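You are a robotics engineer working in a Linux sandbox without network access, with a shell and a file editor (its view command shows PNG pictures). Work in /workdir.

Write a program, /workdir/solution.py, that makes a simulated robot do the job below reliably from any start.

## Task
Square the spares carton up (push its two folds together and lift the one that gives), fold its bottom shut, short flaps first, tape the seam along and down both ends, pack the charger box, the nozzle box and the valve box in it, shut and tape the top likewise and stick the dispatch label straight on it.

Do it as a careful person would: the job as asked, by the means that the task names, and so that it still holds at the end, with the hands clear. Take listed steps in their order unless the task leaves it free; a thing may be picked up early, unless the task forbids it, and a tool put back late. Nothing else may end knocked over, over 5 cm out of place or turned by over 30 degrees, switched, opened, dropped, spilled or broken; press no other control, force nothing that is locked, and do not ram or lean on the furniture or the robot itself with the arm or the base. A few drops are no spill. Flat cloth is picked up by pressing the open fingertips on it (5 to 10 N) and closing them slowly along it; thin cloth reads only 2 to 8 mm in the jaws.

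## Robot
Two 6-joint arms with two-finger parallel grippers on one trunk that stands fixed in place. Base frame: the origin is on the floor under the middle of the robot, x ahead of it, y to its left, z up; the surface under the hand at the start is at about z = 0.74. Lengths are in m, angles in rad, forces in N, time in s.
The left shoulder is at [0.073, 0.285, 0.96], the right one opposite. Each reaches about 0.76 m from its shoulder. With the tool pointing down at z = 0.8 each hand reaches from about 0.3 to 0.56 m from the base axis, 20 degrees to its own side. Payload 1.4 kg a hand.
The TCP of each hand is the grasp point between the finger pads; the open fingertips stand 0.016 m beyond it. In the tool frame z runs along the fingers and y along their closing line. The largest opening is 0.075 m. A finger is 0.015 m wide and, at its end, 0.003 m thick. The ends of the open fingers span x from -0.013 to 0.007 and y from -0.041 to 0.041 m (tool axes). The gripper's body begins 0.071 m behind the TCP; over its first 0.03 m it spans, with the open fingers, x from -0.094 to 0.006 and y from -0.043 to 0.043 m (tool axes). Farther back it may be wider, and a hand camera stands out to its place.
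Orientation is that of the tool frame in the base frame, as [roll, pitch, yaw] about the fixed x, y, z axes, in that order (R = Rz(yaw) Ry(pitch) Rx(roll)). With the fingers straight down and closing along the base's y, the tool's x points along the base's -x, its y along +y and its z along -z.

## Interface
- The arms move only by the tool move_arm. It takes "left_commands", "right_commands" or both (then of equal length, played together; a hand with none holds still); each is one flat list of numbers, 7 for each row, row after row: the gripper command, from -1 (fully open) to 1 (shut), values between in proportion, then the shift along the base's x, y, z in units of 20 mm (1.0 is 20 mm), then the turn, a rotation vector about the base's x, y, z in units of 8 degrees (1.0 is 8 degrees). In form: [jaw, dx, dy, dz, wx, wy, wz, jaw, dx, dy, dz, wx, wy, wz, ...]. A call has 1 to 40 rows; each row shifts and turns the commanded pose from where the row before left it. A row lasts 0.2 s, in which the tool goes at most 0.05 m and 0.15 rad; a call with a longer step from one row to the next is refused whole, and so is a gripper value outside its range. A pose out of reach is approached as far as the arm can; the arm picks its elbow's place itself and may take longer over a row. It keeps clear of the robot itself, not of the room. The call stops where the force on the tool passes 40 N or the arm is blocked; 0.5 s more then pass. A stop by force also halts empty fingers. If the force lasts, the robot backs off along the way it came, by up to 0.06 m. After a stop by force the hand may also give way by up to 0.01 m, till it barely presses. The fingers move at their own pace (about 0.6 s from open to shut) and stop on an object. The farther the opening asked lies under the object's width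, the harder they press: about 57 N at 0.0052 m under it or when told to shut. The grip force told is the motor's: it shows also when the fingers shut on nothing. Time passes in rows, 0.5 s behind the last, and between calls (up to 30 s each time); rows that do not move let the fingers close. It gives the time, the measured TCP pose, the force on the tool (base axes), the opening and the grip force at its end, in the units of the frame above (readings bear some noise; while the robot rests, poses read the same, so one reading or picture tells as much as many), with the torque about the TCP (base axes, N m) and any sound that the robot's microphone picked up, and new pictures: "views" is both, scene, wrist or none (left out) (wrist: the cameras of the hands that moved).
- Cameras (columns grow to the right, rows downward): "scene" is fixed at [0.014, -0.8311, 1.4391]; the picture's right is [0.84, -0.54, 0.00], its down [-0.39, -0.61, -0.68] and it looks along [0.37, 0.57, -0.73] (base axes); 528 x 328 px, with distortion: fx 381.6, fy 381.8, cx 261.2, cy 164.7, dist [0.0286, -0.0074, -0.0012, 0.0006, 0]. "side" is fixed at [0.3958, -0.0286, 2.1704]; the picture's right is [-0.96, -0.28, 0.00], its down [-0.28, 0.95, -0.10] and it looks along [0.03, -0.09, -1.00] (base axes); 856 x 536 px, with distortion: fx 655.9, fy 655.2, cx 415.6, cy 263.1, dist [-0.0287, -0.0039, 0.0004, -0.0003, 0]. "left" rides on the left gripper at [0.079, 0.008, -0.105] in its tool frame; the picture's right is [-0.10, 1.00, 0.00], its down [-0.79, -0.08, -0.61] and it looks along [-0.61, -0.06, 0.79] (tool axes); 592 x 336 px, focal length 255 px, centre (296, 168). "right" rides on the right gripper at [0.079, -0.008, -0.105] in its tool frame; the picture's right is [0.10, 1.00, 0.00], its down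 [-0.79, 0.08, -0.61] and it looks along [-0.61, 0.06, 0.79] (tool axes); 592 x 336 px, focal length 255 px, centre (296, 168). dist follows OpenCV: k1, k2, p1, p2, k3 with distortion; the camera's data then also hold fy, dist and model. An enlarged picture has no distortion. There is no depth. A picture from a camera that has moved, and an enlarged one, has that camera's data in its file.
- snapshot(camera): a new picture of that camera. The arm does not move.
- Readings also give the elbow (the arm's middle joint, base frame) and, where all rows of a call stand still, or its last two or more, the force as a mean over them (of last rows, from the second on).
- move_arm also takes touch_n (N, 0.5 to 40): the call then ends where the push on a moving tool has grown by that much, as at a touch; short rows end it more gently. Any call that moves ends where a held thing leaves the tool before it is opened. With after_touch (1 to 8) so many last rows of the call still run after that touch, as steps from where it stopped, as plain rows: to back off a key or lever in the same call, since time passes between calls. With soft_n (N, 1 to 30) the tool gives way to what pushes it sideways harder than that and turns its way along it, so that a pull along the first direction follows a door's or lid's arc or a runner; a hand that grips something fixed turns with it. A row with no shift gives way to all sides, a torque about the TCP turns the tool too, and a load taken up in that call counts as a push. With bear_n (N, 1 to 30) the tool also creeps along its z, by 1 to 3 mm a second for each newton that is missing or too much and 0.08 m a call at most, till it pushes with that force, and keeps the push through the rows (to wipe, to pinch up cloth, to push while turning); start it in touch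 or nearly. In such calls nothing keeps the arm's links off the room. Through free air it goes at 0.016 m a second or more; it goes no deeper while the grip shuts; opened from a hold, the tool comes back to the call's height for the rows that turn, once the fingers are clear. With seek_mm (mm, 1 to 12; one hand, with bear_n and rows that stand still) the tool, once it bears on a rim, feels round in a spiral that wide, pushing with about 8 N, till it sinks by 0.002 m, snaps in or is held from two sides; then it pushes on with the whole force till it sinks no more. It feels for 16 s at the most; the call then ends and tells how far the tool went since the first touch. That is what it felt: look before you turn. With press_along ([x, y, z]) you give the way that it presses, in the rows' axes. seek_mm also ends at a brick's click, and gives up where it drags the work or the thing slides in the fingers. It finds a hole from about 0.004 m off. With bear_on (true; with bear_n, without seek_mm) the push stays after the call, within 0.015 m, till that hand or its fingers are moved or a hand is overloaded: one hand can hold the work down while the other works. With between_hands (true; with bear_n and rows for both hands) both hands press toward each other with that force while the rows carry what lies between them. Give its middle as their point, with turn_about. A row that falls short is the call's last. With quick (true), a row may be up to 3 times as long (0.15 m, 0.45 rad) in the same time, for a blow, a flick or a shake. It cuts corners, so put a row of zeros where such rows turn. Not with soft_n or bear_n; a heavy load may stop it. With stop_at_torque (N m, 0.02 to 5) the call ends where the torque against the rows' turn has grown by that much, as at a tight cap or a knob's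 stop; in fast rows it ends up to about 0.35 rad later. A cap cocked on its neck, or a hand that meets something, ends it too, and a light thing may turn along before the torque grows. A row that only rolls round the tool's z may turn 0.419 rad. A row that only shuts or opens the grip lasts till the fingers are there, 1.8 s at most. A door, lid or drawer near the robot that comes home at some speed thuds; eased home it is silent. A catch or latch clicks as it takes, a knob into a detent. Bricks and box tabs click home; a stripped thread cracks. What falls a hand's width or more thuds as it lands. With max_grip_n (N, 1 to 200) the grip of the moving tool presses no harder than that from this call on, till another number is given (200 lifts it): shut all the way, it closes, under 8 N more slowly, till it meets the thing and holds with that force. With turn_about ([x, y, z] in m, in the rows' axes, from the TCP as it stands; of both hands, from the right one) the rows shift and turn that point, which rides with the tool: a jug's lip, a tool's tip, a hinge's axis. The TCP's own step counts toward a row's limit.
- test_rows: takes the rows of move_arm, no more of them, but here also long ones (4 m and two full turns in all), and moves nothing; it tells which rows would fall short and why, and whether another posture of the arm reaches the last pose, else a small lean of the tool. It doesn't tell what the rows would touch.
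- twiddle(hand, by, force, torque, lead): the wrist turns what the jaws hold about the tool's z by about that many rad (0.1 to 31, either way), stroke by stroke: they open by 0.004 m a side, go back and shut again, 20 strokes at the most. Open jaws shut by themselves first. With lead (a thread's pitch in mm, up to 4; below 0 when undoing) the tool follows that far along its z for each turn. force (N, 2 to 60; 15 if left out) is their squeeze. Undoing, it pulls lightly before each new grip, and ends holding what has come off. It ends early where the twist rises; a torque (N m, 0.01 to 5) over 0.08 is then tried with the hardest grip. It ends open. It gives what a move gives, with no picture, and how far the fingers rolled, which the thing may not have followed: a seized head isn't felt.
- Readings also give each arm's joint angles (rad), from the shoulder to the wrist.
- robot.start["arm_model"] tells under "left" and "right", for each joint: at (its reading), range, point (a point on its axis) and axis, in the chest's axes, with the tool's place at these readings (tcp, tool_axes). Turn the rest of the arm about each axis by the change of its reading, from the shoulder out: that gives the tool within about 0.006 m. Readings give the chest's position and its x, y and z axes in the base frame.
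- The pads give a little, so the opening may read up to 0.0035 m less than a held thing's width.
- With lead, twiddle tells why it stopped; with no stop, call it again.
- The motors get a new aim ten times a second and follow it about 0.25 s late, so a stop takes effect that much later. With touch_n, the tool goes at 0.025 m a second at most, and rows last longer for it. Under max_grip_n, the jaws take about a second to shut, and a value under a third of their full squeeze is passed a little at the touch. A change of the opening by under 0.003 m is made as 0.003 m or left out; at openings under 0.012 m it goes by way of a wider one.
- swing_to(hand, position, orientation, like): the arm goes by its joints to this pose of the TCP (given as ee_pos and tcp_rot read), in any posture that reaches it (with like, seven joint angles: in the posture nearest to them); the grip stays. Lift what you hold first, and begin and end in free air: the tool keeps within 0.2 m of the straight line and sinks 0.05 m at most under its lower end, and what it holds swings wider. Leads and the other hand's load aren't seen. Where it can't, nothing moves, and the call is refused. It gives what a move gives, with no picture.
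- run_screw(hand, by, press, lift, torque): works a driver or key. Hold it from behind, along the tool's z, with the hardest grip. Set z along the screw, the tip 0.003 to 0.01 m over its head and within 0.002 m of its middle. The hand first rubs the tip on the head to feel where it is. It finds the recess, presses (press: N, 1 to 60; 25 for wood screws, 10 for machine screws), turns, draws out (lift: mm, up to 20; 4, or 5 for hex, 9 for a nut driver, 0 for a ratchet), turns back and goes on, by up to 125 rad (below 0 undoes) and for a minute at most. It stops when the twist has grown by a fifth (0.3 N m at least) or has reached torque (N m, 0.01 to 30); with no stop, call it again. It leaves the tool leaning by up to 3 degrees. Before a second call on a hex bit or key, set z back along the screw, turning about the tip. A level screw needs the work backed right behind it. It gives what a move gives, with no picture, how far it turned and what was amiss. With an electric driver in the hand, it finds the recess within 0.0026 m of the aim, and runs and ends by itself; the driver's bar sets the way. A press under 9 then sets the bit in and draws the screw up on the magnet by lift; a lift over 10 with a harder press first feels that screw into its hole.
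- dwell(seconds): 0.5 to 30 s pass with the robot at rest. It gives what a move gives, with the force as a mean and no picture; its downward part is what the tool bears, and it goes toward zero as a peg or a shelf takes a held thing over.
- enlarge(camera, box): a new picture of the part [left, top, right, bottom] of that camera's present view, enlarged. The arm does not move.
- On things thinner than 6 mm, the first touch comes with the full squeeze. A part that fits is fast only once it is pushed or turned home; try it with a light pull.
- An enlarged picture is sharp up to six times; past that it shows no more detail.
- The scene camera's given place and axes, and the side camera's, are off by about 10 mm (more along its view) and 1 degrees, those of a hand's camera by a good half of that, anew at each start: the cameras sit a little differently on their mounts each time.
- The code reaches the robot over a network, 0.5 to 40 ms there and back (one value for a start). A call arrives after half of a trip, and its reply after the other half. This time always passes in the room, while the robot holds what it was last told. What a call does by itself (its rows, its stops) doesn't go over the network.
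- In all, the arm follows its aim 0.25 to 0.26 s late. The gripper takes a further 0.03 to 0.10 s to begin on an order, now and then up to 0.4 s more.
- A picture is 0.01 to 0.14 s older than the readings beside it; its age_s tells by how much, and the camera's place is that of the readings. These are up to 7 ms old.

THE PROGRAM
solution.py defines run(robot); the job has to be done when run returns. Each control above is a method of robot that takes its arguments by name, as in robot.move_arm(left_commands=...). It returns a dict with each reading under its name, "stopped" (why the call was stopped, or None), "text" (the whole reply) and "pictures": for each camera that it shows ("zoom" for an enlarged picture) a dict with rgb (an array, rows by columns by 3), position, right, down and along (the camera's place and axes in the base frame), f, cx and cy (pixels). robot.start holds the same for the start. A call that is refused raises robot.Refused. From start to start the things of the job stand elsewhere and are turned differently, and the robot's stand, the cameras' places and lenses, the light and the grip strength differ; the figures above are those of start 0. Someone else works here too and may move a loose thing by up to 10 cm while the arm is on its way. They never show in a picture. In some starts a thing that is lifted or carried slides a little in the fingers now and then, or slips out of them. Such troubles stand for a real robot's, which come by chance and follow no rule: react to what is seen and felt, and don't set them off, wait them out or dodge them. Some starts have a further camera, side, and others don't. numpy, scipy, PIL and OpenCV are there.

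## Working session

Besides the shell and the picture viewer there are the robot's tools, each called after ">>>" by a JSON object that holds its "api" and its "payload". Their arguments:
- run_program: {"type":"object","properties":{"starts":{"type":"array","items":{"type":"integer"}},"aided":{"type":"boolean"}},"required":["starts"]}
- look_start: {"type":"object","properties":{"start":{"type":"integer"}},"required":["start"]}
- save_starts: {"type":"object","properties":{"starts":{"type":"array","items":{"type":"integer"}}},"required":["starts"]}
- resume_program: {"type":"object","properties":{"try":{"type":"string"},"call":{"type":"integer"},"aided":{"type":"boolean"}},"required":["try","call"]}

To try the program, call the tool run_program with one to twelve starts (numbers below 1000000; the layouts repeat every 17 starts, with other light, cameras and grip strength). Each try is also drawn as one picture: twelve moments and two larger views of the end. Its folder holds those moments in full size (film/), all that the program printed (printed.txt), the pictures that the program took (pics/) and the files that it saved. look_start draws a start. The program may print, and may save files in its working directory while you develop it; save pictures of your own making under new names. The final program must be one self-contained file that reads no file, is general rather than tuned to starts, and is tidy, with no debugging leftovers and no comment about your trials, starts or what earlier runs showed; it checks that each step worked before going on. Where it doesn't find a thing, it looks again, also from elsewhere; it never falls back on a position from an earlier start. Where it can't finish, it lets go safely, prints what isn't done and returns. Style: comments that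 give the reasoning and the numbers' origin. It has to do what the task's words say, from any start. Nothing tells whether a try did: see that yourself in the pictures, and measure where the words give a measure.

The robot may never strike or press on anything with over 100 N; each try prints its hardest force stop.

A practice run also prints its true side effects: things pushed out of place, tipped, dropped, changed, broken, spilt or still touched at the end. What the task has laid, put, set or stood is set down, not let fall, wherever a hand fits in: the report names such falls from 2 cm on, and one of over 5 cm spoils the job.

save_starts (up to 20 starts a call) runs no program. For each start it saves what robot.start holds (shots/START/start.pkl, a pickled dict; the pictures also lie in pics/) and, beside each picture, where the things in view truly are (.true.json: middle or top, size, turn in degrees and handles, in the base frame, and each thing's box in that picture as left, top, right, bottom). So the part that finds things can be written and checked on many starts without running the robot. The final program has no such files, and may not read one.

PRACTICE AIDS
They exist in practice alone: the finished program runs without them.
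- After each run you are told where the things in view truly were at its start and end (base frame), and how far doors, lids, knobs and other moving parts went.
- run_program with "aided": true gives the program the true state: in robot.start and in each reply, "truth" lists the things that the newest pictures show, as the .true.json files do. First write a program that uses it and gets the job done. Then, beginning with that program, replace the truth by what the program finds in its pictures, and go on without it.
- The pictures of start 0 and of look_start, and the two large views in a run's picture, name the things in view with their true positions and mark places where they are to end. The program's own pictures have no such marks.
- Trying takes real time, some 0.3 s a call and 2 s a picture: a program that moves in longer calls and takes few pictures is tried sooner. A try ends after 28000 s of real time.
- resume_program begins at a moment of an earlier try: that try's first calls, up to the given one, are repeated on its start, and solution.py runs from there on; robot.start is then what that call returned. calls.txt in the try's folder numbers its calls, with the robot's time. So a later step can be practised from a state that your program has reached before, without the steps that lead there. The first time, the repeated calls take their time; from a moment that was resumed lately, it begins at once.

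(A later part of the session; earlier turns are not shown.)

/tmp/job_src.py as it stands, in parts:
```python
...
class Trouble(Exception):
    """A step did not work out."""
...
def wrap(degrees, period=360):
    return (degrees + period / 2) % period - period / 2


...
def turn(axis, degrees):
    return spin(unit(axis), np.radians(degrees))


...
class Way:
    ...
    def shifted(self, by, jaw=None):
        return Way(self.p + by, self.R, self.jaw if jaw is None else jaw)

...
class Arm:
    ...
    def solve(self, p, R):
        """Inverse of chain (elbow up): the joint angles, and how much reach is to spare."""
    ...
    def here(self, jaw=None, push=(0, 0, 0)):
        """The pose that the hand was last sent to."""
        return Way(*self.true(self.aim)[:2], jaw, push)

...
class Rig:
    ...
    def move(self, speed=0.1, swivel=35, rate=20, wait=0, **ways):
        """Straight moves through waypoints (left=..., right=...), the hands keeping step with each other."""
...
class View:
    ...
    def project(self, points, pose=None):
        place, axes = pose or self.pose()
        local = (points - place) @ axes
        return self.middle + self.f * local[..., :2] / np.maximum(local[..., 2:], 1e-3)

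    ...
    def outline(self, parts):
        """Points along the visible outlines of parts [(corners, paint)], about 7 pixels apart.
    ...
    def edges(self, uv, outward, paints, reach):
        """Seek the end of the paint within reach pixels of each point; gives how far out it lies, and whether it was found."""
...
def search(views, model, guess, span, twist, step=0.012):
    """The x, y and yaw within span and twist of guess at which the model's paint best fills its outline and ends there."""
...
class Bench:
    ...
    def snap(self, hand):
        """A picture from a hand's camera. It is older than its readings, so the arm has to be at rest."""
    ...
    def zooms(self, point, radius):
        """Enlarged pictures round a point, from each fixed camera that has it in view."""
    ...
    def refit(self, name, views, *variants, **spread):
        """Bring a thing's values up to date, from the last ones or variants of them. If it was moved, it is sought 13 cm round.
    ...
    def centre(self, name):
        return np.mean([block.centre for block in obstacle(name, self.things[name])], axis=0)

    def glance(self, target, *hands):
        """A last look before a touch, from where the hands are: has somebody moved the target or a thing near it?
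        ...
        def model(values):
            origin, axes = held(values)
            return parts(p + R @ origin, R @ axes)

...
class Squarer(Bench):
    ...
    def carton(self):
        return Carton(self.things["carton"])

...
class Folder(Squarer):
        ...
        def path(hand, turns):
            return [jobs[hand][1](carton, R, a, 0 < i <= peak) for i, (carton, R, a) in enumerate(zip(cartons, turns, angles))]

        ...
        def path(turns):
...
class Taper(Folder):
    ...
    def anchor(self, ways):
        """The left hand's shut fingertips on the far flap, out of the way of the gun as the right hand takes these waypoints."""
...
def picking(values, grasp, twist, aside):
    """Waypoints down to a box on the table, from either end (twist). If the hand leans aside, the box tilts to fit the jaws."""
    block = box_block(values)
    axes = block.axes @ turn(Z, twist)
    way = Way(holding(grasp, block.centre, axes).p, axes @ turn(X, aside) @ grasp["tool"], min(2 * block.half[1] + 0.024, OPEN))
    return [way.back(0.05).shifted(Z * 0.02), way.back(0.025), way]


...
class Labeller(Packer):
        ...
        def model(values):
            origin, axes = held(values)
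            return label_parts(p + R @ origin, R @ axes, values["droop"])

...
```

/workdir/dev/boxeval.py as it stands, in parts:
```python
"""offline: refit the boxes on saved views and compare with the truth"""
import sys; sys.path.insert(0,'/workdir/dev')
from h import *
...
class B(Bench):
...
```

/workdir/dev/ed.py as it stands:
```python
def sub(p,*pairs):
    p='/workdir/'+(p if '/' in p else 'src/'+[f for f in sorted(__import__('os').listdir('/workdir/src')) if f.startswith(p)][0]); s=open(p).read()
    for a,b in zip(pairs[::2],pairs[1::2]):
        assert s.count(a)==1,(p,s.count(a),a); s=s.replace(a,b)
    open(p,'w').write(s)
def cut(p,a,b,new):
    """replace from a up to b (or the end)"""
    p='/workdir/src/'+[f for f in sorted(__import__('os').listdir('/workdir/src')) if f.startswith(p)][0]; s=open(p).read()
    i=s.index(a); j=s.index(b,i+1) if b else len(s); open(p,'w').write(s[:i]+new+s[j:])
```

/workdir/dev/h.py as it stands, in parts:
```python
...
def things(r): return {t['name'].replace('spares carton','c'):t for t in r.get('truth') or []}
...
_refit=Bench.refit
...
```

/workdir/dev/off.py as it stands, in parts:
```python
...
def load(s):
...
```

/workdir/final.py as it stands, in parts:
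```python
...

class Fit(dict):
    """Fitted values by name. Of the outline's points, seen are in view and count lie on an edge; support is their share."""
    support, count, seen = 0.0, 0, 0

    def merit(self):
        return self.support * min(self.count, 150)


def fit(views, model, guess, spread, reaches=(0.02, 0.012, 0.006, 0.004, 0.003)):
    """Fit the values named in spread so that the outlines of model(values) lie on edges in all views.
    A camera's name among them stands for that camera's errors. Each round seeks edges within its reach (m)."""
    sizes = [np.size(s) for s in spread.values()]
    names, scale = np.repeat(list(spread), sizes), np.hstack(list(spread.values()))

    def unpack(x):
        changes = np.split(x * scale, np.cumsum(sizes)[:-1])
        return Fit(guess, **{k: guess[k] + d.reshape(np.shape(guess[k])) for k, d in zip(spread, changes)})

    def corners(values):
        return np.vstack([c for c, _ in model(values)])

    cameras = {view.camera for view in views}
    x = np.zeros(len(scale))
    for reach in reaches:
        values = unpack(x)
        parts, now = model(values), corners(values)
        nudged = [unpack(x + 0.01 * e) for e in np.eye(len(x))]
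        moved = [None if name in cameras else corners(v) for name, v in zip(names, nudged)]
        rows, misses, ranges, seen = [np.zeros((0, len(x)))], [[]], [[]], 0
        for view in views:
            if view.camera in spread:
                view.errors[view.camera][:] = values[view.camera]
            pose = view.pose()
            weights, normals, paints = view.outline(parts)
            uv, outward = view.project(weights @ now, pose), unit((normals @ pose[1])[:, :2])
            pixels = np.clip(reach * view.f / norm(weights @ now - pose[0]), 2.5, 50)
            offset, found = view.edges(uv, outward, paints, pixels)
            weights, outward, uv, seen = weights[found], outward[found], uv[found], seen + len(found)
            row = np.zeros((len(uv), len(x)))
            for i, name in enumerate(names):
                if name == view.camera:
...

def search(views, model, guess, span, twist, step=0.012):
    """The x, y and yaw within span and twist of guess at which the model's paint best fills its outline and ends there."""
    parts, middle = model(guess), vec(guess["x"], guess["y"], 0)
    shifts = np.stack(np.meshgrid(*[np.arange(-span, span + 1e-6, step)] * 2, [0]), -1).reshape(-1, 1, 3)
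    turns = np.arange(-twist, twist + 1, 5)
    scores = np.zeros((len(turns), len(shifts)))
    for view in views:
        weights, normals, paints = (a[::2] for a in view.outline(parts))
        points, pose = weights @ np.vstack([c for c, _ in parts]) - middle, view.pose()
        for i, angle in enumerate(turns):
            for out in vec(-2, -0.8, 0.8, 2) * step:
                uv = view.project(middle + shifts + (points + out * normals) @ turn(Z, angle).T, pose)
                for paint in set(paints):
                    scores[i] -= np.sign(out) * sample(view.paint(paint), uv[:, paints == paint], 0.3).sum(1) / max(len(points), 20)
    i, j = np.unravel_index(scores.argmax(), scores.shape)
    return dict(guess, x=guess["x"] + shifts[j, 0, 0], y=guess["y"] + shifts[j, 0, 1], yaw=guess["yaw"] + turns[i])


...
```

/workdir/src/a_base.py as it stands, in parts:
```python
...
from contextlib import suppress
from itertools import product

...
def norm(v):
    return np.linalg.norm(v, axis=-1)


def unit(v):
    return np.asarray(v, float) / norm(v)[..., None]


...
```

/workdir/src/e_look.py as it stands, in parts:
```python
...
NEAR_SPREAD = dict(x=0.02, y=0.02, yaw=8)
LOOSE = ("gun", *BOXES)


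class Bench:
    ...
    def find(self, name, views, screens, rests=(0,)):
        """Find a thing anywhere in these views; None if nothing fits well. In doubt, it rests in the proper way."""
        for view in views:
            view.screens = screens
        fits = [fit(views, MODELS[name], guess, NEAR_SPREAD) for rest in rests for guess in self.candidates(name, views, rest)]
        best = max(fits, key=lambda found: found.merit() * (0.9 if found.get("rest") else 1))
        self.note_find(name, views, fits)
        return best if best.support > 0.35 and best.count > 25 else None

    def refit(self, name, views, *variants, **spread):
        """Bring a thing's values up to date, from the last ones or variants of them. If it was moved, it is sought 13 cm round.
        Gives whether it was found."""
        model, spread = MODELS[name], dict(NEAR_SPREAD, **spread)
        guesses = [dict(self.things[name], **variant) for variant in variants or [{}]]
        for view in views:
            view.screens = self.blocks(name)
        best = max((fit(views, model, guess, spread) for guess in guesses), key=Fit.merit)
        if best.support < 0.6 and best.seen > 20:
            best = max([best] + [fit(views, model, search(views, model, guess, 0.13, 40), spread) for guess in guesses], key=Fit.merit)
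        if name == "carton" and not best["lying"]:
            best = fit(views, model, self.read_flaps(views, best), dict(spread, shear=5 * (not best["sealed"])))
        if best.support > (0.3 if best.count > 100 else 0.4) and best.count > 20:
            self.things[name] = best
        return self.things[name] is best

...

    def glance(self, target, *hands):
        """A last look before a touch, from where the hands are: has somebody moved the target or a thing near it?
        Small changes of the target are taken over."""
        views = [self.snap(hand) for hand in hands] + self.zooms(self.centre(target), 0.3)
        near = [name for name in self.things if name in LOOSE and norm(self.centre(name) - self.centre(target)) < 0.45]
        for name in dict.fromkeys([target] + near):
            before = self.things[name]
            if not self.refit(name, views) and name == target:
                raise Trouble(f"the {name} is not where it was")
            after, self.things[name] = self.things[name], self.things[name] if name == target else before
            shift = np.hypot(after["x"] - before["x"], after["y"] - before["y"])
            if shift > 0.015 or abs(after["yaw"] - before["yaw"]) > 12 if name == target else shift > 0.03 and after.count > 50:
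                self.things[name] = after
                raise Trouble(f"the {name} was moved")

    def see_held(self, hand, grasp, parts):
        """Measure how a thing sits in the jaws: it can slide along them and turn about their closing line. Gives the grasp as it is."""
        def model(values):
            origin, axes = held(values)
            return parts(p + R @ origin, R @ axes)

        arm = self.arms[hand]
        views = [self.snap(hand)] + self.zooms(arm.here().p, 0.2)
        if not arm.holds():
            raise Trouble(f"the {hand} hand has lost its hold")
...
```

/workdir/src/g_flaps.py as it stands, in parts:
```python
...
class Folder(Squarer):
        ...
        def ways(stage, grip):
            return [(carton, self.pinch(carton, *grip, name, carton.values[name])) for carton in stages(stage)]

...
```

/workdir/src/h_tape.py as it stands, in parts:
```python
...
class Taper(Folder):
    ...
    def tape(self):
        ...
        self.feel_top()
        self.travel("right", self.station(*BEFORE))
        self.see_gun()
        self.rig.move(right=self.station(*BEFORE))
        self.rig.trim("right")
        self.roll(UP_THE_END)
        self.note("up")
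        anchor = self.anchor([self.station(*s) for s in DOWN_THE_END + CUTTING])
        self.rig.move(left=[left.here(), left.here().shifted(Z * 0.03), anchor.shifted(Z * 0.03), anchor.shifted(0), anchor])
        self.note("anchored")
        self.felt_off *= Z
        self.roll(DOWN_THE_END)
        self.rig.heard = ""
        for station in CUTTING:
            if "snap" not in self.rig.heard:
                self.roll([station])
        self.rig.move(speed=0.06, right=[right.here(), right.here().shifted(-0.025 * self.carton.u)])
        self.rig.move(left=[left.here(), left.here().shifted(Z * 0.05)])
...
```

```bash
cd /workdir; cp -r src /tmp/src_093; cat > /tmp/e1.py <<'E'
import sys; sys.path.insert(0,'/workdir/dev')
from ed import *
sub('h','''        self.rig.move(left=[left.here(), left.here().shifted(Z * 0.03), anchor.shifted(Z * 0.03), anchor.shifted(0), anchor])
''','''        away = 0.025 * (Z - self.carton.u)      # the right hand's camera hangs over the left hand by now
        self.rig.move(left=[left.here(), left.here().shifted(away), anchor.shifted(away), anchor.shifted(0), anchor])
''')
cut('c','class Fit(dict):','def search(','''class Fit(dict):
    """Fitted values by name. Of the outline's points, seen are in view and count lie on an edge; support is their share.
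    strays tells by how much each camera sees the thing off that place."""
    support, count, seen, strays = 0.0, 0, 0, {}

    def merit(self):
        return self.support * min(self.count, 150)


def fit(views, model, guess, spread, reaches=(0.02, 0.012, 0.006, 0.004, 0.003), stray=0.0):
    """Fit the values named in spread so that the outlines of model(values) lie on edges in all views.
    A camera's name among them stands for that camera's errors. Each round seeks edges within its reach (m).
    With stray, each view may see the thing off its place by about that much."""
    guess = {**guess, **dict.fromkeys(views, np.zeros(3))}
    spread = {**spread, **dict.fromkeys(views if stray else (), np.full(3, stray))}
    sizes = [np.size(s) for s in spread.values()]
    names, scale = [name for name, size in zip(spread, sizes) for _ in range(size)], np.hstack(list(spread.values()))

    def unpack(x):
        changes = np.split(x * scale, np.cumsum(sizes)[:-1])
        return Fit({**guess, **{k: guess[k] + d.reshape(np.shape(guess[k])) for k, d in zip(spread, changes)}})

    def corners(values):
        return np.vstack([c for c, _ in model(values)])

    cameras = {view.camera for view in views}
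    x = np.zeros(len(scale))
    for reach in reaches:
        values = unpack(x)
        parts, now = model(values), corners(values)
        nudged = [unpack(x + 0.01 * e) for e in np.eye(len(x))]
        moves = {i: corners(nudged[i]) - now for i, name in enumerate(names) if name not in cameras and name not in views}
        rows, misses, ranges, seen = [np.zeros((0, len(x)))], [[]], [[]], 0
        for view in views:
            if view.camera in spread:
                view.errors[view.camera][:] = values[view.camera]
            pose = view.pose()
            weights, normals, paints = view.outline([(c + values[view], paint) for c, paint in parts])
            points = weights @ now + values[view]
            uv, outward = view.project(points, pose), unit((normals @ pose[1])[:, :2])
            pixels = np.clip(reach * view.f / norm(points - pose[0]), 2.5, 50)
            offset, found = view.edges(uv, outward, paints, pixels)
            weights, points, outward, uv, seen = weights[found], points[found], outward[found], uv[found], seen + len(found)
            row = np.zeros((len(uv), len(x)))
            for i, name in enumerate(names):
                if name in (view, view.camera) or i in moves:
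                    shift = weights @ moves[i] if i in moves else nudged[i][view] - values[view]
                    after = view.project(points + shift, view.pose(nudged[i][name]) if name == view.camera else pose)
                    row[:, i] = ((after - uv) * outward).sum(1) / 0.01
            rows.append(row), misses.append(offset[found]), ranges.append(pixels[found])
        J, miss, slack = np.vstack(rows), np.hstack(misses), np.hstack(ranges) / 4
        step = np.zeros(len(x))
        for widen in (4, 2, 1, 1):
            # Points far off count less. Neighbours share their errors, so one counts as 3 pixels unsure.
            weight = 1 / (9 + slack ** 2) / (1 + ((miss - J @ step) / (slack * widen)) ** 2)
            step = np.linalg.solve(J.T @ (J * weight[:, None]) + np.eye(len(x)), J.T @ (miss * weight) - x)
        x = x + step
    result = unpack(x)
    result.count = int((np.abs(miss - J @ step) < np.maximum(3.5 * slack - 0.7, 1.5)).sum())
    result.support, result.seen, result.strays = result.count / max(seen, 1), seen, {view.camera: result.pop(view) for view in views}
    for camera in cameras & set(spread):
        views[0].errors[camera][:] = result[camera]
    return result


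''')
sub('e','''        best = max((fit(views, model, guess, spread) for guess in guesses), key=Fit.merit)
        if best.support < 0.6 and best.seen > 20:
            best = max([best] + [fit(views, model, search(views, model, guess, 0.13, 40), spread) for guess in guesses], key=Fit.merit)
''','''        fitting = partial(fit, views, model, spread=spread, **({} if name == "carton" else FAR_OFF))
        best = max(map(fitting, guesses), key=Fit.merit)
        if best.support < 0.6 and best.seen > 20:
            best = max([best] + [fitting(search(views, model, guess, 0.13, 40)) for guess in guesses], key=Fit.merit)
''','''fits = [fit(views, MODELS[name], guess, NEAR_SPREAD) for''','''fits = [fit(views, MODELS[name], guess, NEAR_SPREAD, **FAR_OFF) for''',
'''LOOSE = ("gun", *BOXES)
''','''# Away from the carton, on which they were calibrated, the cameras disagree by up to 20 mm.
FAR_OFF = dict(stray=0.007, reaches=(0.025, 0.02, 0.012, 0.006, 0.004, 0.003))
LOOSE = ("gun", *BOXES)
''')
E
python /tmp/e1.py; head -20 src/a_base.py; sed -i 's/^from itertools import/from functools import partial\nfrom itertools import/' src/a_base.py; time dev/BE b | head -8; python - <<'E'
import pickle,sys,numpy as np
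o=sorted(sum([pickle.load(open(f'/tmp/be_b_{k}.pkl','rb')) for k in(0,1)],[]))
for x in o:
    if not x[4] or x[8]<.5: print(x[0],x[2],x[4],'%.2f %d old err %.0f'%x[8:11])
E
```

```text
import re
from collections import Counter
from contextlib import suppress
from itertools import product

import cv2
import numpy as np
from scipy.ndimage import map_coordinates
from scipy.spatial import ConvexHull
from scipy.spatial.transform import Rotation

X, Y, Z = np.eye(3)
TABLE = 0.74                    # height of the work surface; the arms are calibrated against it
HANDS = ("left", "right")


class Trouble(Exception):
    """A step did not work out."""


glance c 39 lost 0 rms [4.9 6.1 0.4] >12mm 3 support 10/50% [0.68 0.89]
glance n 33 lost 0 rms [5.3 6.7 0.6] >12mm 3 support 10/50% [0.79 0.92]
glance v 35 lost 0 rms [4.9 6.  0.6] >12mm 2 support 10/50% [0.67 0.81]
refresh c 85 lost 0 rms [4.3 6.7 0.5] >12mm 11 support 10/50% [0.79 0.86]
refresh n 86 lost 0 rms [3.8 6.5 0.6] >12mm 10 support 10/50% [0.79 0.87]
refresh v 104 lost 0 rms [4.1 6.4 0.4] >12mm 11 support 10/50% [0.69 0.78]
084_start0/fit_683c.pkl 2 True -2 15 0 0.94 168 old 18
084_start0/fit_683n.pkl 2 True -1 14 -1 0.94 88 old 12
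real	0m31.252s
user	0m54.326s
sys	0m4.639s
```

```bash
cd /workdir; cat > dev/negeval.py <<'E'
import sys; sys.path.insert(0,'/workdir/dev')
from boxeval import *
rng=np.random.default_rng(int(sys.argv[1])); k=int(sys.argv[1])
S=[];neg=[];mv=[]
for i,f in enumerate(sorted(glob.glob('/workdir/runs/09[13]_*/fit_*[cnvgf].pkl'))):
    if i%2!=k: continue
    name,old_,new,views,T=pickle.load(open(f,'rb'))
    if name=='carton' or old_.get('rest'): continue
    hv=[v for v in views if v.camera in HANDS]; c=vec(old_['x'],old_['y'],.76); d=min([norm(v.pose()[0]-c) for v in hv],default=9)
    if len(hv)==1 and d>.3: continue
    b=B(name,old_,views); ok=h._refit(b,name,views); v=b.things[name]
    S.append((name,len(hv),ok,getattr(v,'support',0),getattr(new,'support',0),v.strays[hv[0].camera] if ok else np.zeros(3),f[13:]))
    if not ok or rng.random()>.45: continue
    a=rng.random()*360; r=rng.choice([.03,.06,.1]); g=dict(v,x=v['x']+r*cos(a),y=v['y']+r*sin(a),yaw=v['yaw']+rng.uniform(-25,25))
    b=B(name,g,views); ok=h._refit(b,name,views); w=b.things[name]; mv.append((name,len(hv),r,ok,np.hypot(w['x']-v['x'],w['y']-v['y']),wrap(w['yaw']-v['yaw'],180),getattr(w,'support',0),getattr(w,'count',0)))
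    g=dict(v,x=v['x']+.24*cos(a),y=v['y']+.24*sin(a)); b=B(name,g,views); ok=h._refit(b,name,views); w=b.things[name]
    if ok and np.hypot(w['x']-v['x'],w['y']-v['y'])>.02: neg.append((name[:3],len(hv),round(w.support,2),w.count))
for n in('gun','feeder',*BOXES):
  for g in(1,2):
    r=[s for s in S if s[0]==n and min(s[1],2)==g]
    if r: st=np.array([s[5] for s in r])*1e3; print(n,g,len(r),'lost',[s[6] for s in r if not s[2]],'sup min/50',np.percentile([s[3] for s in r],[0,10,50]).round(2),'was',np.percentile([s[4] for s in r],[10,50]).round(2),'stray rms',np.sqrt((st**2).mean(0)).round(),'max',np.abs(st).max(0).round())
print('moved',len(mv),'bad',[(m[0][:3],*m[1:4],round(m[4],3),round(m[5]),round(m[6],2),m[7]) for m in mv if not m[3] or m[4]>.01 or abs(m[5])>4]); print('false',neg)
if k==0:
  for f in sorted(glob.glob('/workdir/runs/092*/find_*.pkl')):
    name,fits,views,T=pickle.load(open(f,'rb')); best={}
    for g in fits:
        r=fit(views,MODELS[name],dict(g),NEAR_SPREAD,**FAR_OFF)
        if r.merit()>best.get(r['rest'],Fit()).merit(): best[r['rest']]=r
    print(name[:3],max(fits,key=lambda f:f.merit()*(.9 if f['rest'] else 1))['rest'],*['r%d %.2f %d;'%(r,g.support,g.count) for r,g in sorted(best.items())])
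E
python dev/negeval.py 1 > /tmp/n1.txt 2>&1 & python dev/negeval.py 0; wait; cat /tmp/n1.txt
```

```text
gun 1 27 lost ['/091_start14/fit_569g.pkl', '/091_start14/fit_673g.pkl'] sup min/50 [0.   0.67 0.8 ] was [0.45 0.59] stray rms [3. 1. 3.] max [8. 2. 9.]
gun 2 59 lost ['/091_start14/fit_498g.pkl', '/091_start14/fit_513g.pkl', '/091_start14/fit_542g.pkl', '/091_start14/fit_557g.pkl', '/091_start14/fit_602g.pkl', '/091_start14/fit_617g.pkl', '/091_start14/fit_646g.pkl', '/091_start14/fit_661g.pkl'] sup min/50 [0.   0.   0.76] was [0.   0.53] stray rms [1. 1. 4.] max [ 3.  3. 11.]
feeder 1 3 lost [] sup min/50 [0.64 0.64 0.65] was [0.51 0.54] stray rms [5. 1. 3.] max [7. 2. 4.]
feeder 2 4 lost [] sup min/50 [0.62 0.65 0.73] was [0.42 0.52] stray rms [2. 1. 5.] max [3. 2. 6.]
charger box 1 7 lost [] sup min/50 [0.67 0.67 0.84] was [0.46 0.76] stray rms [3. 4. 2.] max [4. 6. 3.]
charger box 2 24 lost [] sup min/50 [0.6  0.78 0.84] was [0.45 0.54] stray rms [4. 2. 4.] max [7. 4. 6.]
nozzle box 1 13 lost [] sup min/50 [0.68 0.74 0.91] was [0.58 0.72] stray rms [3. 3. 3.] max [9. 8. 6.]
nozzle box 2 12 lost [] sup min/50 [0.84 0.85 0.89] was [0.45 0.52] stray rms [5. 1. 3.] max [10.  2.  4.]
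valve box 1 6 lost [] sup min/50 [0.66 0.67 0.79] was [0.59 0.64] stray rms [1. 2. 4.] max [2. 4. 7.]
valve box 2 28 lost [] sup min/50 [0.64 0.67 0.75] was [0.43 0.54] stray rms [2. 2. 3.] max [5. 3. 5.]
moved 76 bad [('val', 1, 0.06, False, 0.06, 0, 0, 0)]
false []
gun 1 r0 0.13 50; r1 0.53 183; r2 0.33 116; r3 0.16 61;
gun 0 r0 0.86 370; r1 0.21 84; r2 0.37 82; r3 0.49 111;
gun 1 r0 0.21 87; r1 0.55 217; r2 0.28 113; r3 0.18 80;
gun 0 r0 0.83 398; r1 0.24 108; r2 0.34 93; r3 0.50 125;
cha 0 r0 0.95 320; r1 0.51 171; r2 0.06 14;
noz 2 r0 0.35 96; r1 0.28 80; r2 0.82 213;
noz 0 r0 0.89 259; r1 0.50 135; r2 0.16 7;
val 0 r0 0.60 109; r1 0.46 78; r2 0.20 9;
cha 2 r0 0.30 116; r1 0.28 114; r2 0.88 321;
cha 0 r0 0.89 297; r1 0.63 206; r2 0.10 6;
noz 0 r0 0.88 256; r1 0.59 178; r2 0.20 10;
noz 0 r0 0.87 625; r1 0.62 457; r2 0.30 36;
val 0 r0 0.82 237; r1 0.23 12; r2 0.17 11;
gun 1 20 lost ['/091_start14/fit_517g.pkl', '/091_start14/fit_621g.pkl'] sup min/50 [0.   0.58 0.82] was [0.4  0.55] stray rms [3. 2. 5.] max [ 8.  3. 11.]
gun 2 71 lost ['/091_start14/fit_490g.pkl', '/091_start14/fit_505g.pkl', '/091_start14/fit_550g.pkl', '/091_start14/fit_565g.pkl', '/091_start14/fit_594g.pkl', '/091_start14/fit_609g.pkl', '/091_start14/fit_654g.pkl', '/091_start14/fit_669g.pkl'] sup min/50 [0.   0.   0.77] was [0.   0.58] stray rms [2. 1. 3.] max [4. 3. 9.]
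feeder 1 4 lost [] sup min/50 [0.62 0.62 0.63] was [0.51 0.58] stray rms [3. 1. 4.] max [4. 2. 6.]
feeder 2 3 lost [] sup min/50 [0.69 0.7  0.73] was [0.46 0.55] stray rms [2. 1. 3.] max [2. 2. 4.]
charger box 1 14 lost [] sup min/50 [0.66 0.72 0.87] was [0.48 0.76] stray rms [2. 3. 2.] max [4. 6. 4.]
charger box 2 15 lost [] sup min/50 [0.78 0.8  0.85] was [0.46 0.56] stray rms [4. 2. 4.] max [7. 5. 6.]
nozzle box 1 3 lost [] sup min/50 [0.93 0.93 0.94] was [0.62 0.7 ] stray rms [2. 2. 4.] max [4. 2. 7.]
nozzle box 2 23 lost [] sup min/50 [0.75 0.76 0.87] was [0.43 0.6 ] stray rms [4. 1. 3.] max [10.  3.  6.]
valve box 1 13 lost [] sup min/50 [0.66 0.67 0.77] was [0.55 0.66] stray rms [2. 1. 4.] max [4. 2. 7.]
valve box 2 20 lost [] sup min/50 [0.64 0.68 0.74] was [0.41 0.48] stray rms [3. 2. 3.] max [6. 3. 5.]
moved 81 bad [('gun', 1, 0.06, True, 0.015, -23, 0.62, 112), ('gun', 1, 0.06, True, 0.012, -18, 0.65, 131), ('val', 1, 0.06, True, 0.009, 4, 0.64, 73), ('gun', 2, 0.1, True, 0.005, -10, 0.65, 146), ('gun', 2, 0.1, True, 0.015, 26, 0.62, 147), ('gun', 2, 0.06, True, 0.003, -5, 0.61, 137)]
false []
```

```bash
cd /workdir; sed -n 60,98p src/k_falls.py; sed -n 60,135p src/j_label.py; cat > /tmp/t.py <<'E'
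import sys; sys.path.insert(0,'/workdir/dev')
from boxeval import *
S={}
for f in sorted(glob.glob('/workdir/runs/09[123]_*/fit_*[g].pkl')):
    name,old_,new,views,T=pickle.load(open(f,'rb'))
    hv=[v for v in views if v.camera in HANDS]; c=vec(old_['x'],old_['y'],.76)
    if len(hv)!=1 or norm(hv[0].pose()[0]-c)>.3 or old_.get('rest'): continue
    b=B(name,old_,views); ok=h._refit(b,name,views); v=b.things[name]
    if ok: s=v.strays['right']; R=turn(Z,v['yaw']); S.setdefault(f.split('/')[3],[]).append(np.r_[s@R,(vec(v['x']-new['x'],v['y']-new['y'],0)+s)@R][:5]*1e3)
for k,s in S.items(): print(k,len(s),np.round(np.mean(s,0)))
E
python /tmp/t.py
```

```text
            ahead = np.cross(down, across)
            grips = [(-down * (height - 0.01), frame(down * cos(slant) + ahead * sin(slant), ahead * facing)) for facing in (1, -1) for slant in range(-40, 41, 20)]
        picks = [(abs(aside) / 60, hand, new_grasp(*grip), aside) for hand in hands for grip in grips for aside in (0, -15, 15)]
        picks = sorted(picks, key=lambda pick: pick[0] - self.comfort(pick[1], ways(*pick[2:], (np.zeros(3), 1))[:2], name))[:6]
        courses = product(product((-0.06, 0, 0.06), (-0.08, 0, 0.08), range(-90, 91, 30)), ways_round)
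        (hand, *plan), ease = self.choose(score, [(cost + 3 * np.hypot(*course[0][:2]) + abs(course[0][2]) / 300, *pick, course)
                                                  for course in courses for cost, *pick in picks])
        self.note("roll over", name, first["rest"], hand, plan[1:], ease, truth=False)
        self.note_why(hand, ways(*plan), name)
        if ease < (-0.2 if name == "gun" else -0.7):
            return False
        self.park(self.other(hand).name)
        self.travel(hand, ways(*plan)[0])
        self.glance(name, hand)
        first = self.things[name]
        _, pick, *path = ways(*plan)
        self.rig.move(speed=0.05, **{hand: pick})
        if abs(self.rig.grip(hand, 0, 200 if name == "gun" else BOX_GRIP) - width) > 0.012:
            raise Trouble(f"the {name} was missed")
        self.things[name] = dict(first, **dict(zip("xy", poses(*plan[-1])[-1][0])))
        self.rig.move(speed=0.05, swivel=20, wait=0.4, **{hand: [way.shifted(0, 0) for way in path]})
        self.rig.grip(hand, path[-1].jaw)
        self.rig.move(speed=0.04, **{hand: [path[-1].back(0.05), path[-1].back(0.05).shifted(Z * 0.07)]})
        return True

    def set_right(self, name):
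        self.refresh(name)
        rest = self.things[name].get("rest")
        self.fallen.add(name)
        if name == "gun" and rest:
            self.park("left")
            if rest != FLIPPED:
                self.push_gun_over()
            elif not self.roll_over(name):
                self.shift_gun(FLIPPING_PLACE)
            self.gun_left = None
        elif rest and not self.roll_over(name):
            raise Trouble(f"there is no room to turn the {name} over")
        self.refresh(name)

    def laying(self, grasp, side, pitch):
        """Waypoints that set the label's free end on the carton, and then swing the held end down about it to 15 mm above the top."""
        carton = self.carton
        axes = carton.axes @ turn(Y, pitch)
        end, chord = carton.top + carton.w * side * LANE + carton.u * LABEL[0] / 2, axes @ spine(grasp["droop"])[-1]
        ways = [holding(grasp, end - chord + Z * height, axes) for height in (0.05, 0.015, 0)]
        for share in (0.25, 0.5, 0.75, 1):
            slope = np.interp(share, (0, 1), (np.degrees(np.arcsin(-unit(chord)[2])), 10))
            ways.append(holding(grasp, end - (norm(chord) - 0.003 * share) * (carton.u * cos(slope) - Z * sin(slope)), axes))
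        return ways

    def plan_laying(self, grasp):
        def ease(side, pitch):
            ways = self.laying(grasp, side, pitch)
            return self.comfort("left", ways + [ways[-1].shifted(-0.045 * self.carton.u)], "carton", touched=self.carton.blocks())

        return self.choose(ease, [(pitch / 100 + 0.3 * (side < 0), side, pitch) for side in (-1, 1) for pitch in range(20, 56, 5)])

    def plan_peeling(self, label):
        """The grasp and pitch that suit both the feeder and the carton best, and how well they do."""
        def ease(grasp, pitch, laying_ease):
            return min(self.comfort("left", self.peeling(label, grasp, pitch), "feeder", touched=obstacle("feeder", label)[:1]), laying_ease)

        grasps = [(abs(skew) / 100, label_grasp(skew, roll)) for skew in range(-75, 31, 15) for roll in (90, -90)]
        grasps = [(cost, grasp, self.plan_laying(grasp)[1]) for cost, grasp in grasps]
        (grasp, pitch, _), best = self.choose(ease, [(cost + pitch / 80 + (pitch / 60) ** 2, grasp, pitch, e) for cost, grasp, e in grasps for pitch in range(5, 66, 5)])
        return grasp, pitch, best

    def label_on_feeder(self):
        self.park("right")
        middle = vec(self.things["feeder"]["x"], self.things["feeder"]["y"], TABLE + FEEDER[2])
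        views = self.look("left", middle, 0.2, 3, (35, 55, 78))
        self.refit("feeder", views + self.zooms(middle, 0.3))
        return self.see_label(views, dict(self.things["feeder"], height=FEEDER[2]), "feeder")

    def take_label(self):
        rig, left, label = self.rig, self.arms["left"], self.label_on_feeder()
        if not label:
            raise Trouble("the label is not on its feeder")
        grasp, pitch, ease = self.plan_peeling(label)
        self.note("peel", grasp["tool"][:, 2], grasp["tool"][:, 0], pitch, ease, truth=False)
        before, near, around, *closing, peeled, lifted = self.peeling(label, grasp, pitch)
        self.travel("left", before)
        self.glance("feeder", "left")
        for way in (near, around):
            rig.move(speed=0.04, left=way)
            rig.trim("left")
        self.note_peek("around")
        rig.move(speed=0.02, left=closing)
        self.note_peek("closed")
        rig.grip("left", 0)
        self.note_peek("shut")
        rig.move(speed=0.04, left=[peeled, lifted])
        origin, axes = held(grasp)
        left.cargo = Block(origin + axes @ vec(0.065, 0, -0.015), axes, (0.11, 0.085, 0.035)).spheres(0.02)
        self.label = grasp

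    def see_held_label(self):
        """Measure how the label hangs from the fingers; None if it does not."""
        def model(values):
            origin, axes = held(values)
            return label_parts(p + R @ origin, R @ axes, values["droop"])

        p, R, _ = self.arms["left"].true()
        middle = model(self.label)[1][0].mean(0)
        views = self.look("right", middle, 0.24, 2, (45, 60, 78), self.carton.u)
        self.glance("carton", "right")
        views += self.zooms(middle, 0.12)
        for view in views:
            view.screens = self.blocks()
        spread = dict(slid=vec(0.006, 0.002, 0.006), turned=vec(0.06, 0.12, 0.06), droop=10)
        best = fit(views, model, self.label, spread)
        self.note("hangs", best["slid"], np.degrees(best["turned"]), best["droop"], best.support, best.count, truth=False)
        return best if best.support > 0.4 else None

091_start0 4 [ 0. -2.  2.  1. -2.]
091_start11 3 [ 3. -2.  3.  4. -1.]
091_start12 4 [-0. -1.  3.  1. -0.]
091_start14 2 [ 2. -1. -0.  3. -1.]
091_start5 4 [ 1. -1.  4.  4. -1.]
091_start7 4 [ 4. -3. 10.  8. -2.]
092_start11 1 [ 2. -2.  3.  1. -0.]
092_start14 8 [ 1. -1. -1.  1. -1.]
092_start5 2 [ 0. -1.  5.  3. -2.]
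093_start20 4 [ 1. -3.  5.  3. -1.]
093_start25 3 [0. 1. 3. 2. 1.]
093_start29 5 [ 4. -1.  2.  8. -1.]
093_start31 4 [ 1. -1.  1.  2. -0.]
093_start32 3 [ 0. -0.  2.  2. -1.]
093_start33 3 [ 2. -1.  2.  4. -1.]
```

```bash
cd /workdir; cat > /tmp/e2.py <<'E'
import sys; sys.path.insert(0,'/workdir/dev')
from ed import *
sub('e','''        if best.support < 0.6 and best.seen > 20:''','''        if best.support < (0.6 if name == "carton" else 0.75) and best.seen > 20:''')
cut('e','    def glance(','    def see_held','''    def glance(self, target, *hands):
        """A last look before a touch, from where the hands are: has somebody moved the target or a thing near it?
        Small changes of the target are taken over. Gives how far off that place the first hand sees it.
        When a step is tried again, all has just been looked at from elsewhere, so a poor view here does not stop it."""
        views = [self.snap(hand) for hand in hands] + self.zooms(self.centre(target), 0.3)
        near = [name for name in self.things if name in LOOSE and norm(self.centre(name) - self.centre(target)) < 0.45]
        stray = np.zeros(3)
        for name in dict.fromkeys([target] + near):
            before = self.things[name]
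            if not self.refit(name, views):
                if name == target and not self.whim:
                    raise Trouble(f"the {name} is not where it was")
                continue
            after = self.things[name]
            shift = np.hypot(after["x"] - before["x"], after["y"] - before["y"])
            if shift > 0.015 or abs(after["yaw"] - before["yaw"]) > 12 if name == target else shift > 0.03 and after.count > 50:
                raise Trouble(f"the {name} was moved")
            if name == target:
                stray = after.strays[hands[0]]
            else:
                self.things[name] = before
        return stray

''')
sub('i','''        self.glance(name, hand)
        _, near, way = picking(self.things[name], *pick)
''','''        stray = self.glance(name, hand)
        _, near, way = (way.shifted(stray) for way in picking(self.things[name], *pick))
''')
sub('k','''        self.glance(name, hand)
        first = self.things[name]
        _, pick, *path = ways(*plan)
''','''        stray = self.glance(name, hand)
        first = self.things[name]
        _, pick, *path = (way.shifted(stray) for way in ways(*plan))
''')
E
python /tmp/e2.py; sed -n '/^class Way/,/^class Arm/p' src/b_arm.py | head -40; sed -n 1,200p src/g_flaps.py
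```

```text
class Way:
    """A waypoint: the TCP's true pose, the jaws' opening (None keeps it) and the force to push with."""

    def __init__(self, p, R, jaw=None, push=(0, 0, 0)):
        self.p, self.R, self.jaw, self.push = np.asarray(p, float), R, jaw, np.asarray(push, float)

    def shifted(self, by, jaw=None):
        return Way(self.p + by, self.R, self.jaw if jaw is None else jaw)

    def back(self, distance, jaw=None):
        return self.shifted(-self.R[:, 2] * distance, jaw)


def tip_at(point, R, jaw=None, push=(0, 0, 0)):
    return Way(point - R[:, 2] * TIP, R, jaw, push)


def pointing(toward, tilt, roll=0):
    """Tool axes with the fingers tilted from straight down toward a bearing. At roll 0 the camera is on the low side."""
    return frame(heading(toward) * sin(tilt) - Z * cos(tilt), -heading(toward) * cos(tilt) - Z * sin(tilt)) @ turn(Z, roll)


def new_grasp(at, tool):
    """A grasp: the TCP's place and the tool's axes in the held thing's axes, and how far that has since slid and turned."""
    return dict(at=at, tool=tool, slid=np.zeros(3), turned=np.zeros(3))


def held(grasp):
    """The held thing's origin and axes, in tool axes."""
    axes = matrix(grasp["turned"]) @ grasp["tool"].T
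    return grasp["slid"] - axes @ grasp["at"], axes


def holding(grasp, origin, axes, jaw=0, push=(0, 0, 0)):
    """The hand's waypoint for this pose of the held thing."""
    held_origin, held_axes = held(grasp)
    R = axes @ held_axes.T
    return Way(origin - R @ held_origin, R, jaw, push)




# ---------------------------------------------------------------------------------------------
# Folding the flaps
# ---------------------------------------------------------------------------------------------

LONG_ANGLES = [-18, 0, 8, 17, 28, 40, 52, 64, 77, 90, 70, 35]


def on_flap(carton, name, R, reach, along, force):
    """Fingertips on a flap's outer face, reach from its hinge and along (u or w) from its middle, pushing it shut."""
    hinge, out, normal = carton.flap(name)
    return tip_at(hinge + out * reach + carton.wall(name)[1] * along - normal * 0.008, R, 0, normal * force)


def hand_options(toward, tilt, roll=0, span=(15, 8, 20)):
    """Tool axes round a favourite bearing, tilt and roll, up to two spans from it, each with a cost for how far off it is."""
    steps = np.stack(np.meshgrid(*[np.arange(-2, 3)] * 3), -1).reshape(-1, 3)
    return [(0.03 * step @ step, pointing(*(step * span + (toward, tilt, roll)))) for step in steps]


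class Folder(Squarer):
    """Folds the upper flaps."""

    def press(self, **ways):
        """Take hands through waypoints that push. Creases differ in stiffness, and a fingertip that ran ahead of its flap
        would slide toward the hinge; so each push is corrected by how far the finger stays behind, before it goes on.
        A hand that pinches the carton holds against the pushes."""
        extra, shift = dict.fromkeys(ways, 0.0), dict.fromkeys(ways, np.zeros(3))
        for stage in zip(*ways.values()):
            for _ in range(3):
                goals = {hand: Way(way.p + shift[hand], way.R, way.jaw, self.arms[hand].bearable(unit(way.push) * max(norm(way.push) + extra[hand], 0.5)))
                         for hand, way in zip(ways, stage)}
                against = -sum(way.push for way in goals.values()) * vec(1, 1, 0)
                self.rig.move(speed=0.06, **goals, **{hand: arm.here(push=against) for hand, arm in self.arms.items() if arm.holds() and hand not in ways and not arm.weight})
                misses, lags = {hand: self.arms[hand].miss() + shift[hand] for hand in ways}, []
                for hand, miss in misses.items():
                    arm, along = self.arms[hand], unit(goals[hand].push)
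                    lags.append(-miss @ along)
                    extra[hand] = np.clip(extra[hand] + 0.7 * lags[-1] / (along @ arm.give(arm.q) @ along), -3, 5)
                    shift[hand] = np.clip(shift[hand] - 0.5 * (miss + along * lags[-1]), -0.012, 0.012)
                if max(map(norm, misses.values())) < 0.009:
                    break
            self.note(" .")
            if max(lags) > 0.025 or max(map(norm, misses.values())) > 0.035:
                raise Trouble("a flap is stuck")

    @staticmethod
    def pinch(carton, along, slant, facing, name="near", angle=-5):
        """Open fingers round a flap's edge, slanted along it. The near flap is held a little outward, away from the short flaps' corners."""
        (hinge, out, _), edge = carton.flap(name, angle), carton.wall(name)[1]
        return Way(hinge + out * (FLAP - 0.016) + edge * along, frame(edge * sin(slant) - out * cos(slant), edge * facing), 0.045)

    def nip(self, hand):
        if self.rig.grip(hand, 0) < 0.0012:
            raise Trouble("a flap was missed")

    def unpinch(self, hand):
        if self.arms[hand].holds():
            self.rig.move(**{hand: self.arms[hand].here()})
            self.rig.grip(hand, 0.045)
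            self.rig.move(**{hand: self.arms[hand].here().back(0.04).shifted(Z * 0.03)})

    def come_to(self, angles, pinch=False, **jobs):
        """Bring hands before their flaps, and give their waypoints for pushing the flaps through these angles and letting them back.
        A hand's job is its flap, contact(carton, axes, angle, pushing) that gives a waypoint, and the tool axes to choose from.
        An empty carton slides at under 1 N, so for a single push the other hand may first pinch the near flap."""
        peak, other = np.argmax(angles), self.other(next(iter(jobs)))

        def stages():
            # The angles are for an upright flap; one that leans begins from where it is. The tube turns square about its near wall meanwhile.
            first = self.carton
            return [first.sheared(first.shear + (90 - first.shear) * ramp(i, 4, 6))
                    .but(**{name: a + first.values[name] * (1 - max(a, 0) / angles[peak]) * (i < peak) for name, _, _ in jobs.values()})
                    for i, a in enumerate(angles)]

        def path(hand, turns):
            return [jobs[hand][1](carton, R, a, 0 < i <= peak) for i, (carton, R, a) in enumerate(zip(cartons, turns, angles))]

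        cartons, turns, goals = stages(), {}, {}
        beside = [other.here(0, other.push)] * 8 + [None] * len(angles) if other.push.any() else None
        for hand, (_, _, options) in jobs.items():
            turns[hand], ease = self.plan_turns(hand, lambda turns: path(hand, turns), options, cartons, beside)
            beside = path(hand, turns[hand])
            self.note("plan", hand, *dict.fromkeys("%d/%d" % (wrap(bearing(R[:, 2]) - self.carton.yaw), np.degrees(np.arccos(-R[2, 2]))) for R in turns[hand]), ease, truth=False)
            self.require(ease, "push a flap")
        if not other.push.any():
            self.park(hand)
        if pinch:
            grip, ease = self.choose(lambda *grip: self.comfort(other.name, [self.pinch(self.carton, *grip)] * len(angles), "carton", touched=self.carton.blocks(), beside=beside),
                                     [(0, other.side * along, -other.side * slant, facing) for along in (0.06, 0.09) for slant in range(-20, 61, 10) for facing in (1, -1)])
            self.note("pinch", grip, ease, truth=False)
            self.require(ease, "hold the carton")
            self.travel(other.name, self.pinch(self.carton, *grip).back(0.05))
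        for hand in jobs:
            self.travel(hand, path(hand, turns[hand])[0].back(0.02))
        self.glance("carton", *HANDS)
        cartons = stages()
        ways = {hand: path(hand, turns[hand]) for hand in jobs}
        self.rig.move(speed=0.06, **{hand: way[0] for hand, way in ways.items()}, **({other.name: self.pinch(self.carton, *grip)} if pinch else {}))
        self.rig.trim(*jobs)
        if pinch:
            self.nip(other.name)
        self.things["carton"] = cartons[peak].values
        return [way[1:] for way in ways.values()]

    def let_back(self, rests, **ways):
        """Hands let their flaps spring back to about the angles in rests, and leave."""
        self.rig.move(speed=0.06, **{hand: ways[hand] + [ways[hand][-1].back(0.04)] if hand in ways else arm.here() for hand, arm in self.arms.items()})
        self.things["carton"] = dict(self.carton.values, **rests)
        for hand in HANDS:
            self.unpinch(hand)
        self.see_carton(hands=[])

    def take_flap(self, hand, name, stages, options):
        """Pinch a flap, with that of the options (cost, stage, grip) which has most room in the cartons that stages(stage) gives.
        Gives the hand's waypoints for these cartons, or none if there is no room."""
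        def ways(stage, grip):
            return [(carton, self.pinch(carton, *grip, name, carton.values[name])) for carton in stages(stage)]

        def score(*option):
            (first, around), *rest = ways(*option)
            return min(self.comfort(hand, path, "carton", touched=carton.blocks(name), beside=beside)
                       for carton, path in [(first, [around.back(0.06), around])] + [(carton, [way.shifted(0, 0)]) for carton, way in rest])

        other = self.other(hand)
        beside = [other.here(0, other.push)] if other.push.any() else None
        option, ease = self.choose(score, options)
        self.note("take flap", name, option[0] if np.isscalar(option[0]) else "", option[1], ease, truth=False)
        if ease < -0.3:
            return []
        if not beside:
            self.park(other.name)
        self.travel(hand, ways(*option)[0][1].back(0.06))
        self.glance("carton", hand)
        cartons, (around, *path) = zip(*ways(*option))
        self.rig.move(speed=0.06, **{hand: around})
        self.nip(hand)
        self.things["carton"] = cartons[-1].values
        return [way.shifted(0, 0) for way in path]

    def straighten(self, twist=11):
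        """If the standing carton has got away from the work spot, or has turned by over twist, take it by a long flap and slide it back."""
        def stages(share):
            first = self.carton.values
            return [self.carton.but(**moved(first, part * share * apart(first, goal))) for part in (0, 0.33, 0.67, 1)]

        goal = self.standing(self.carton).values
        for hand, name in product(HANDS, LONGS):
            off = apart(self.carton.values, goal)
            if norm(off[:2]) < 0.045 and abs(off[2]) < twist:
                return
            side = self.arms[hand].side
            options = [(2 - 2 * share + abs(along), share, (side * along, -side * slant, facing))
                       for share in (1, 0.6) for along in (0, 0.05, 0.09) for slant in range(-20, 81, 20) for facing in (1, -1)]
            path = self.take_flap(hand, name, stages, options)
            if path:
                self.rig.move(speed=0.04, swivel=15, wait=0.4, **{hand: path})
                self.unpinch(hand)
                self.see_carton(hands=[])

    def bend(self, name, depths):
        """Bend a flap in between the fingers, to the first of these depths for which there is room, and let it come back.
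        Unlike a push, this puts no sideways force on the light carton; 2.5 N downward keep it from tipping."""
        def stages(depth):
            return [self.carton] + [self.carton.but(**{name: share * depth}) for share in (0.33, 0.67, 1, 0.75, 0.5)]

        hand = HANDS[name in SHORTS]
        places = product((-0.06, -0.09, -0.104), range(40, 91, 10)) if name in LONGS else product((-0.03, 0, 0.03), range(-10, 51, 10))
        path = self.take_flap(hand, name, stages, [(cost, depth, (*place, facing)) for place in places
                                                   for cost, depth in zip(np.linspace(0, 0.75, len(depths)), depths) for facing in (1, -1)])
        if path:
            for part in (path[:3], path[3:]):
                self.rig.move(speed=0.05, swivel=22, wait=0.6, **{hand: [Way(way.p, way.R, 0, -2.5 * Z) for way in part]})
                self.note(" bent")
            self.unpinch(hand)
            self.see_carton(hands=[])

    def start_short(self):
        """Get the first short flap half way in. Till then the tube shears at a touch, and a push would wedge the flap's corner
        against a long flap. So it is first bent between the fingers, then pushed close to the held wall, where the push has no lever."""
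        self.bend("right end", (60, 50))
        self.let_back({"right end": 50}, right=self.push_short("right", 95, -0.066, [-self.carton.w]))

    def push_short(self, hand, depth, along, facings=None):
        """Press the short flap on this hand's side to that angle, so far along w from its middle, the fingers' straight side
        toward one of the facings. Gives the waypoints for letting it back."""
        name, side, u, w = SHORTS[hand == "right"], self.arms[hand].side, self.carton.u, self.carton.w
        angles = [a for a in (-20, -3, 8, 18, 30, 43, 56, 70, 85, 100, 116, 132, 145) if a < depth - 6] + [depth]
        back = [a for a in (125, 100, 70, 45) if depth - 90 < a < depth]

        def contact(carton, R, angle, pushing):
            reach = np.interp(carton.values[name], (33, 85), (0.068, 0.062))
            return on_flap(carton, name, R, reach, along, np.interp(angle, (0, 15, 150), (1, 3, 6)) * pushing)

        options = [(abs(ahead) / 60 + abs(lean - 30) / 200, turn(u, ahead) @ turn(w, side * lean) @ frame(-Z, facing))
                   for ahead in range(-6, 31, 6) for lean in range(0, 49, 8) for facing in facings or (u, -u)]
        (ways,) = self.come_to(angles + back, pinch=True, **{hand: (name, contact, options)})
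        self.press(**{hand: ways[:-len(back)]})
        return ways[-len(back):]
```

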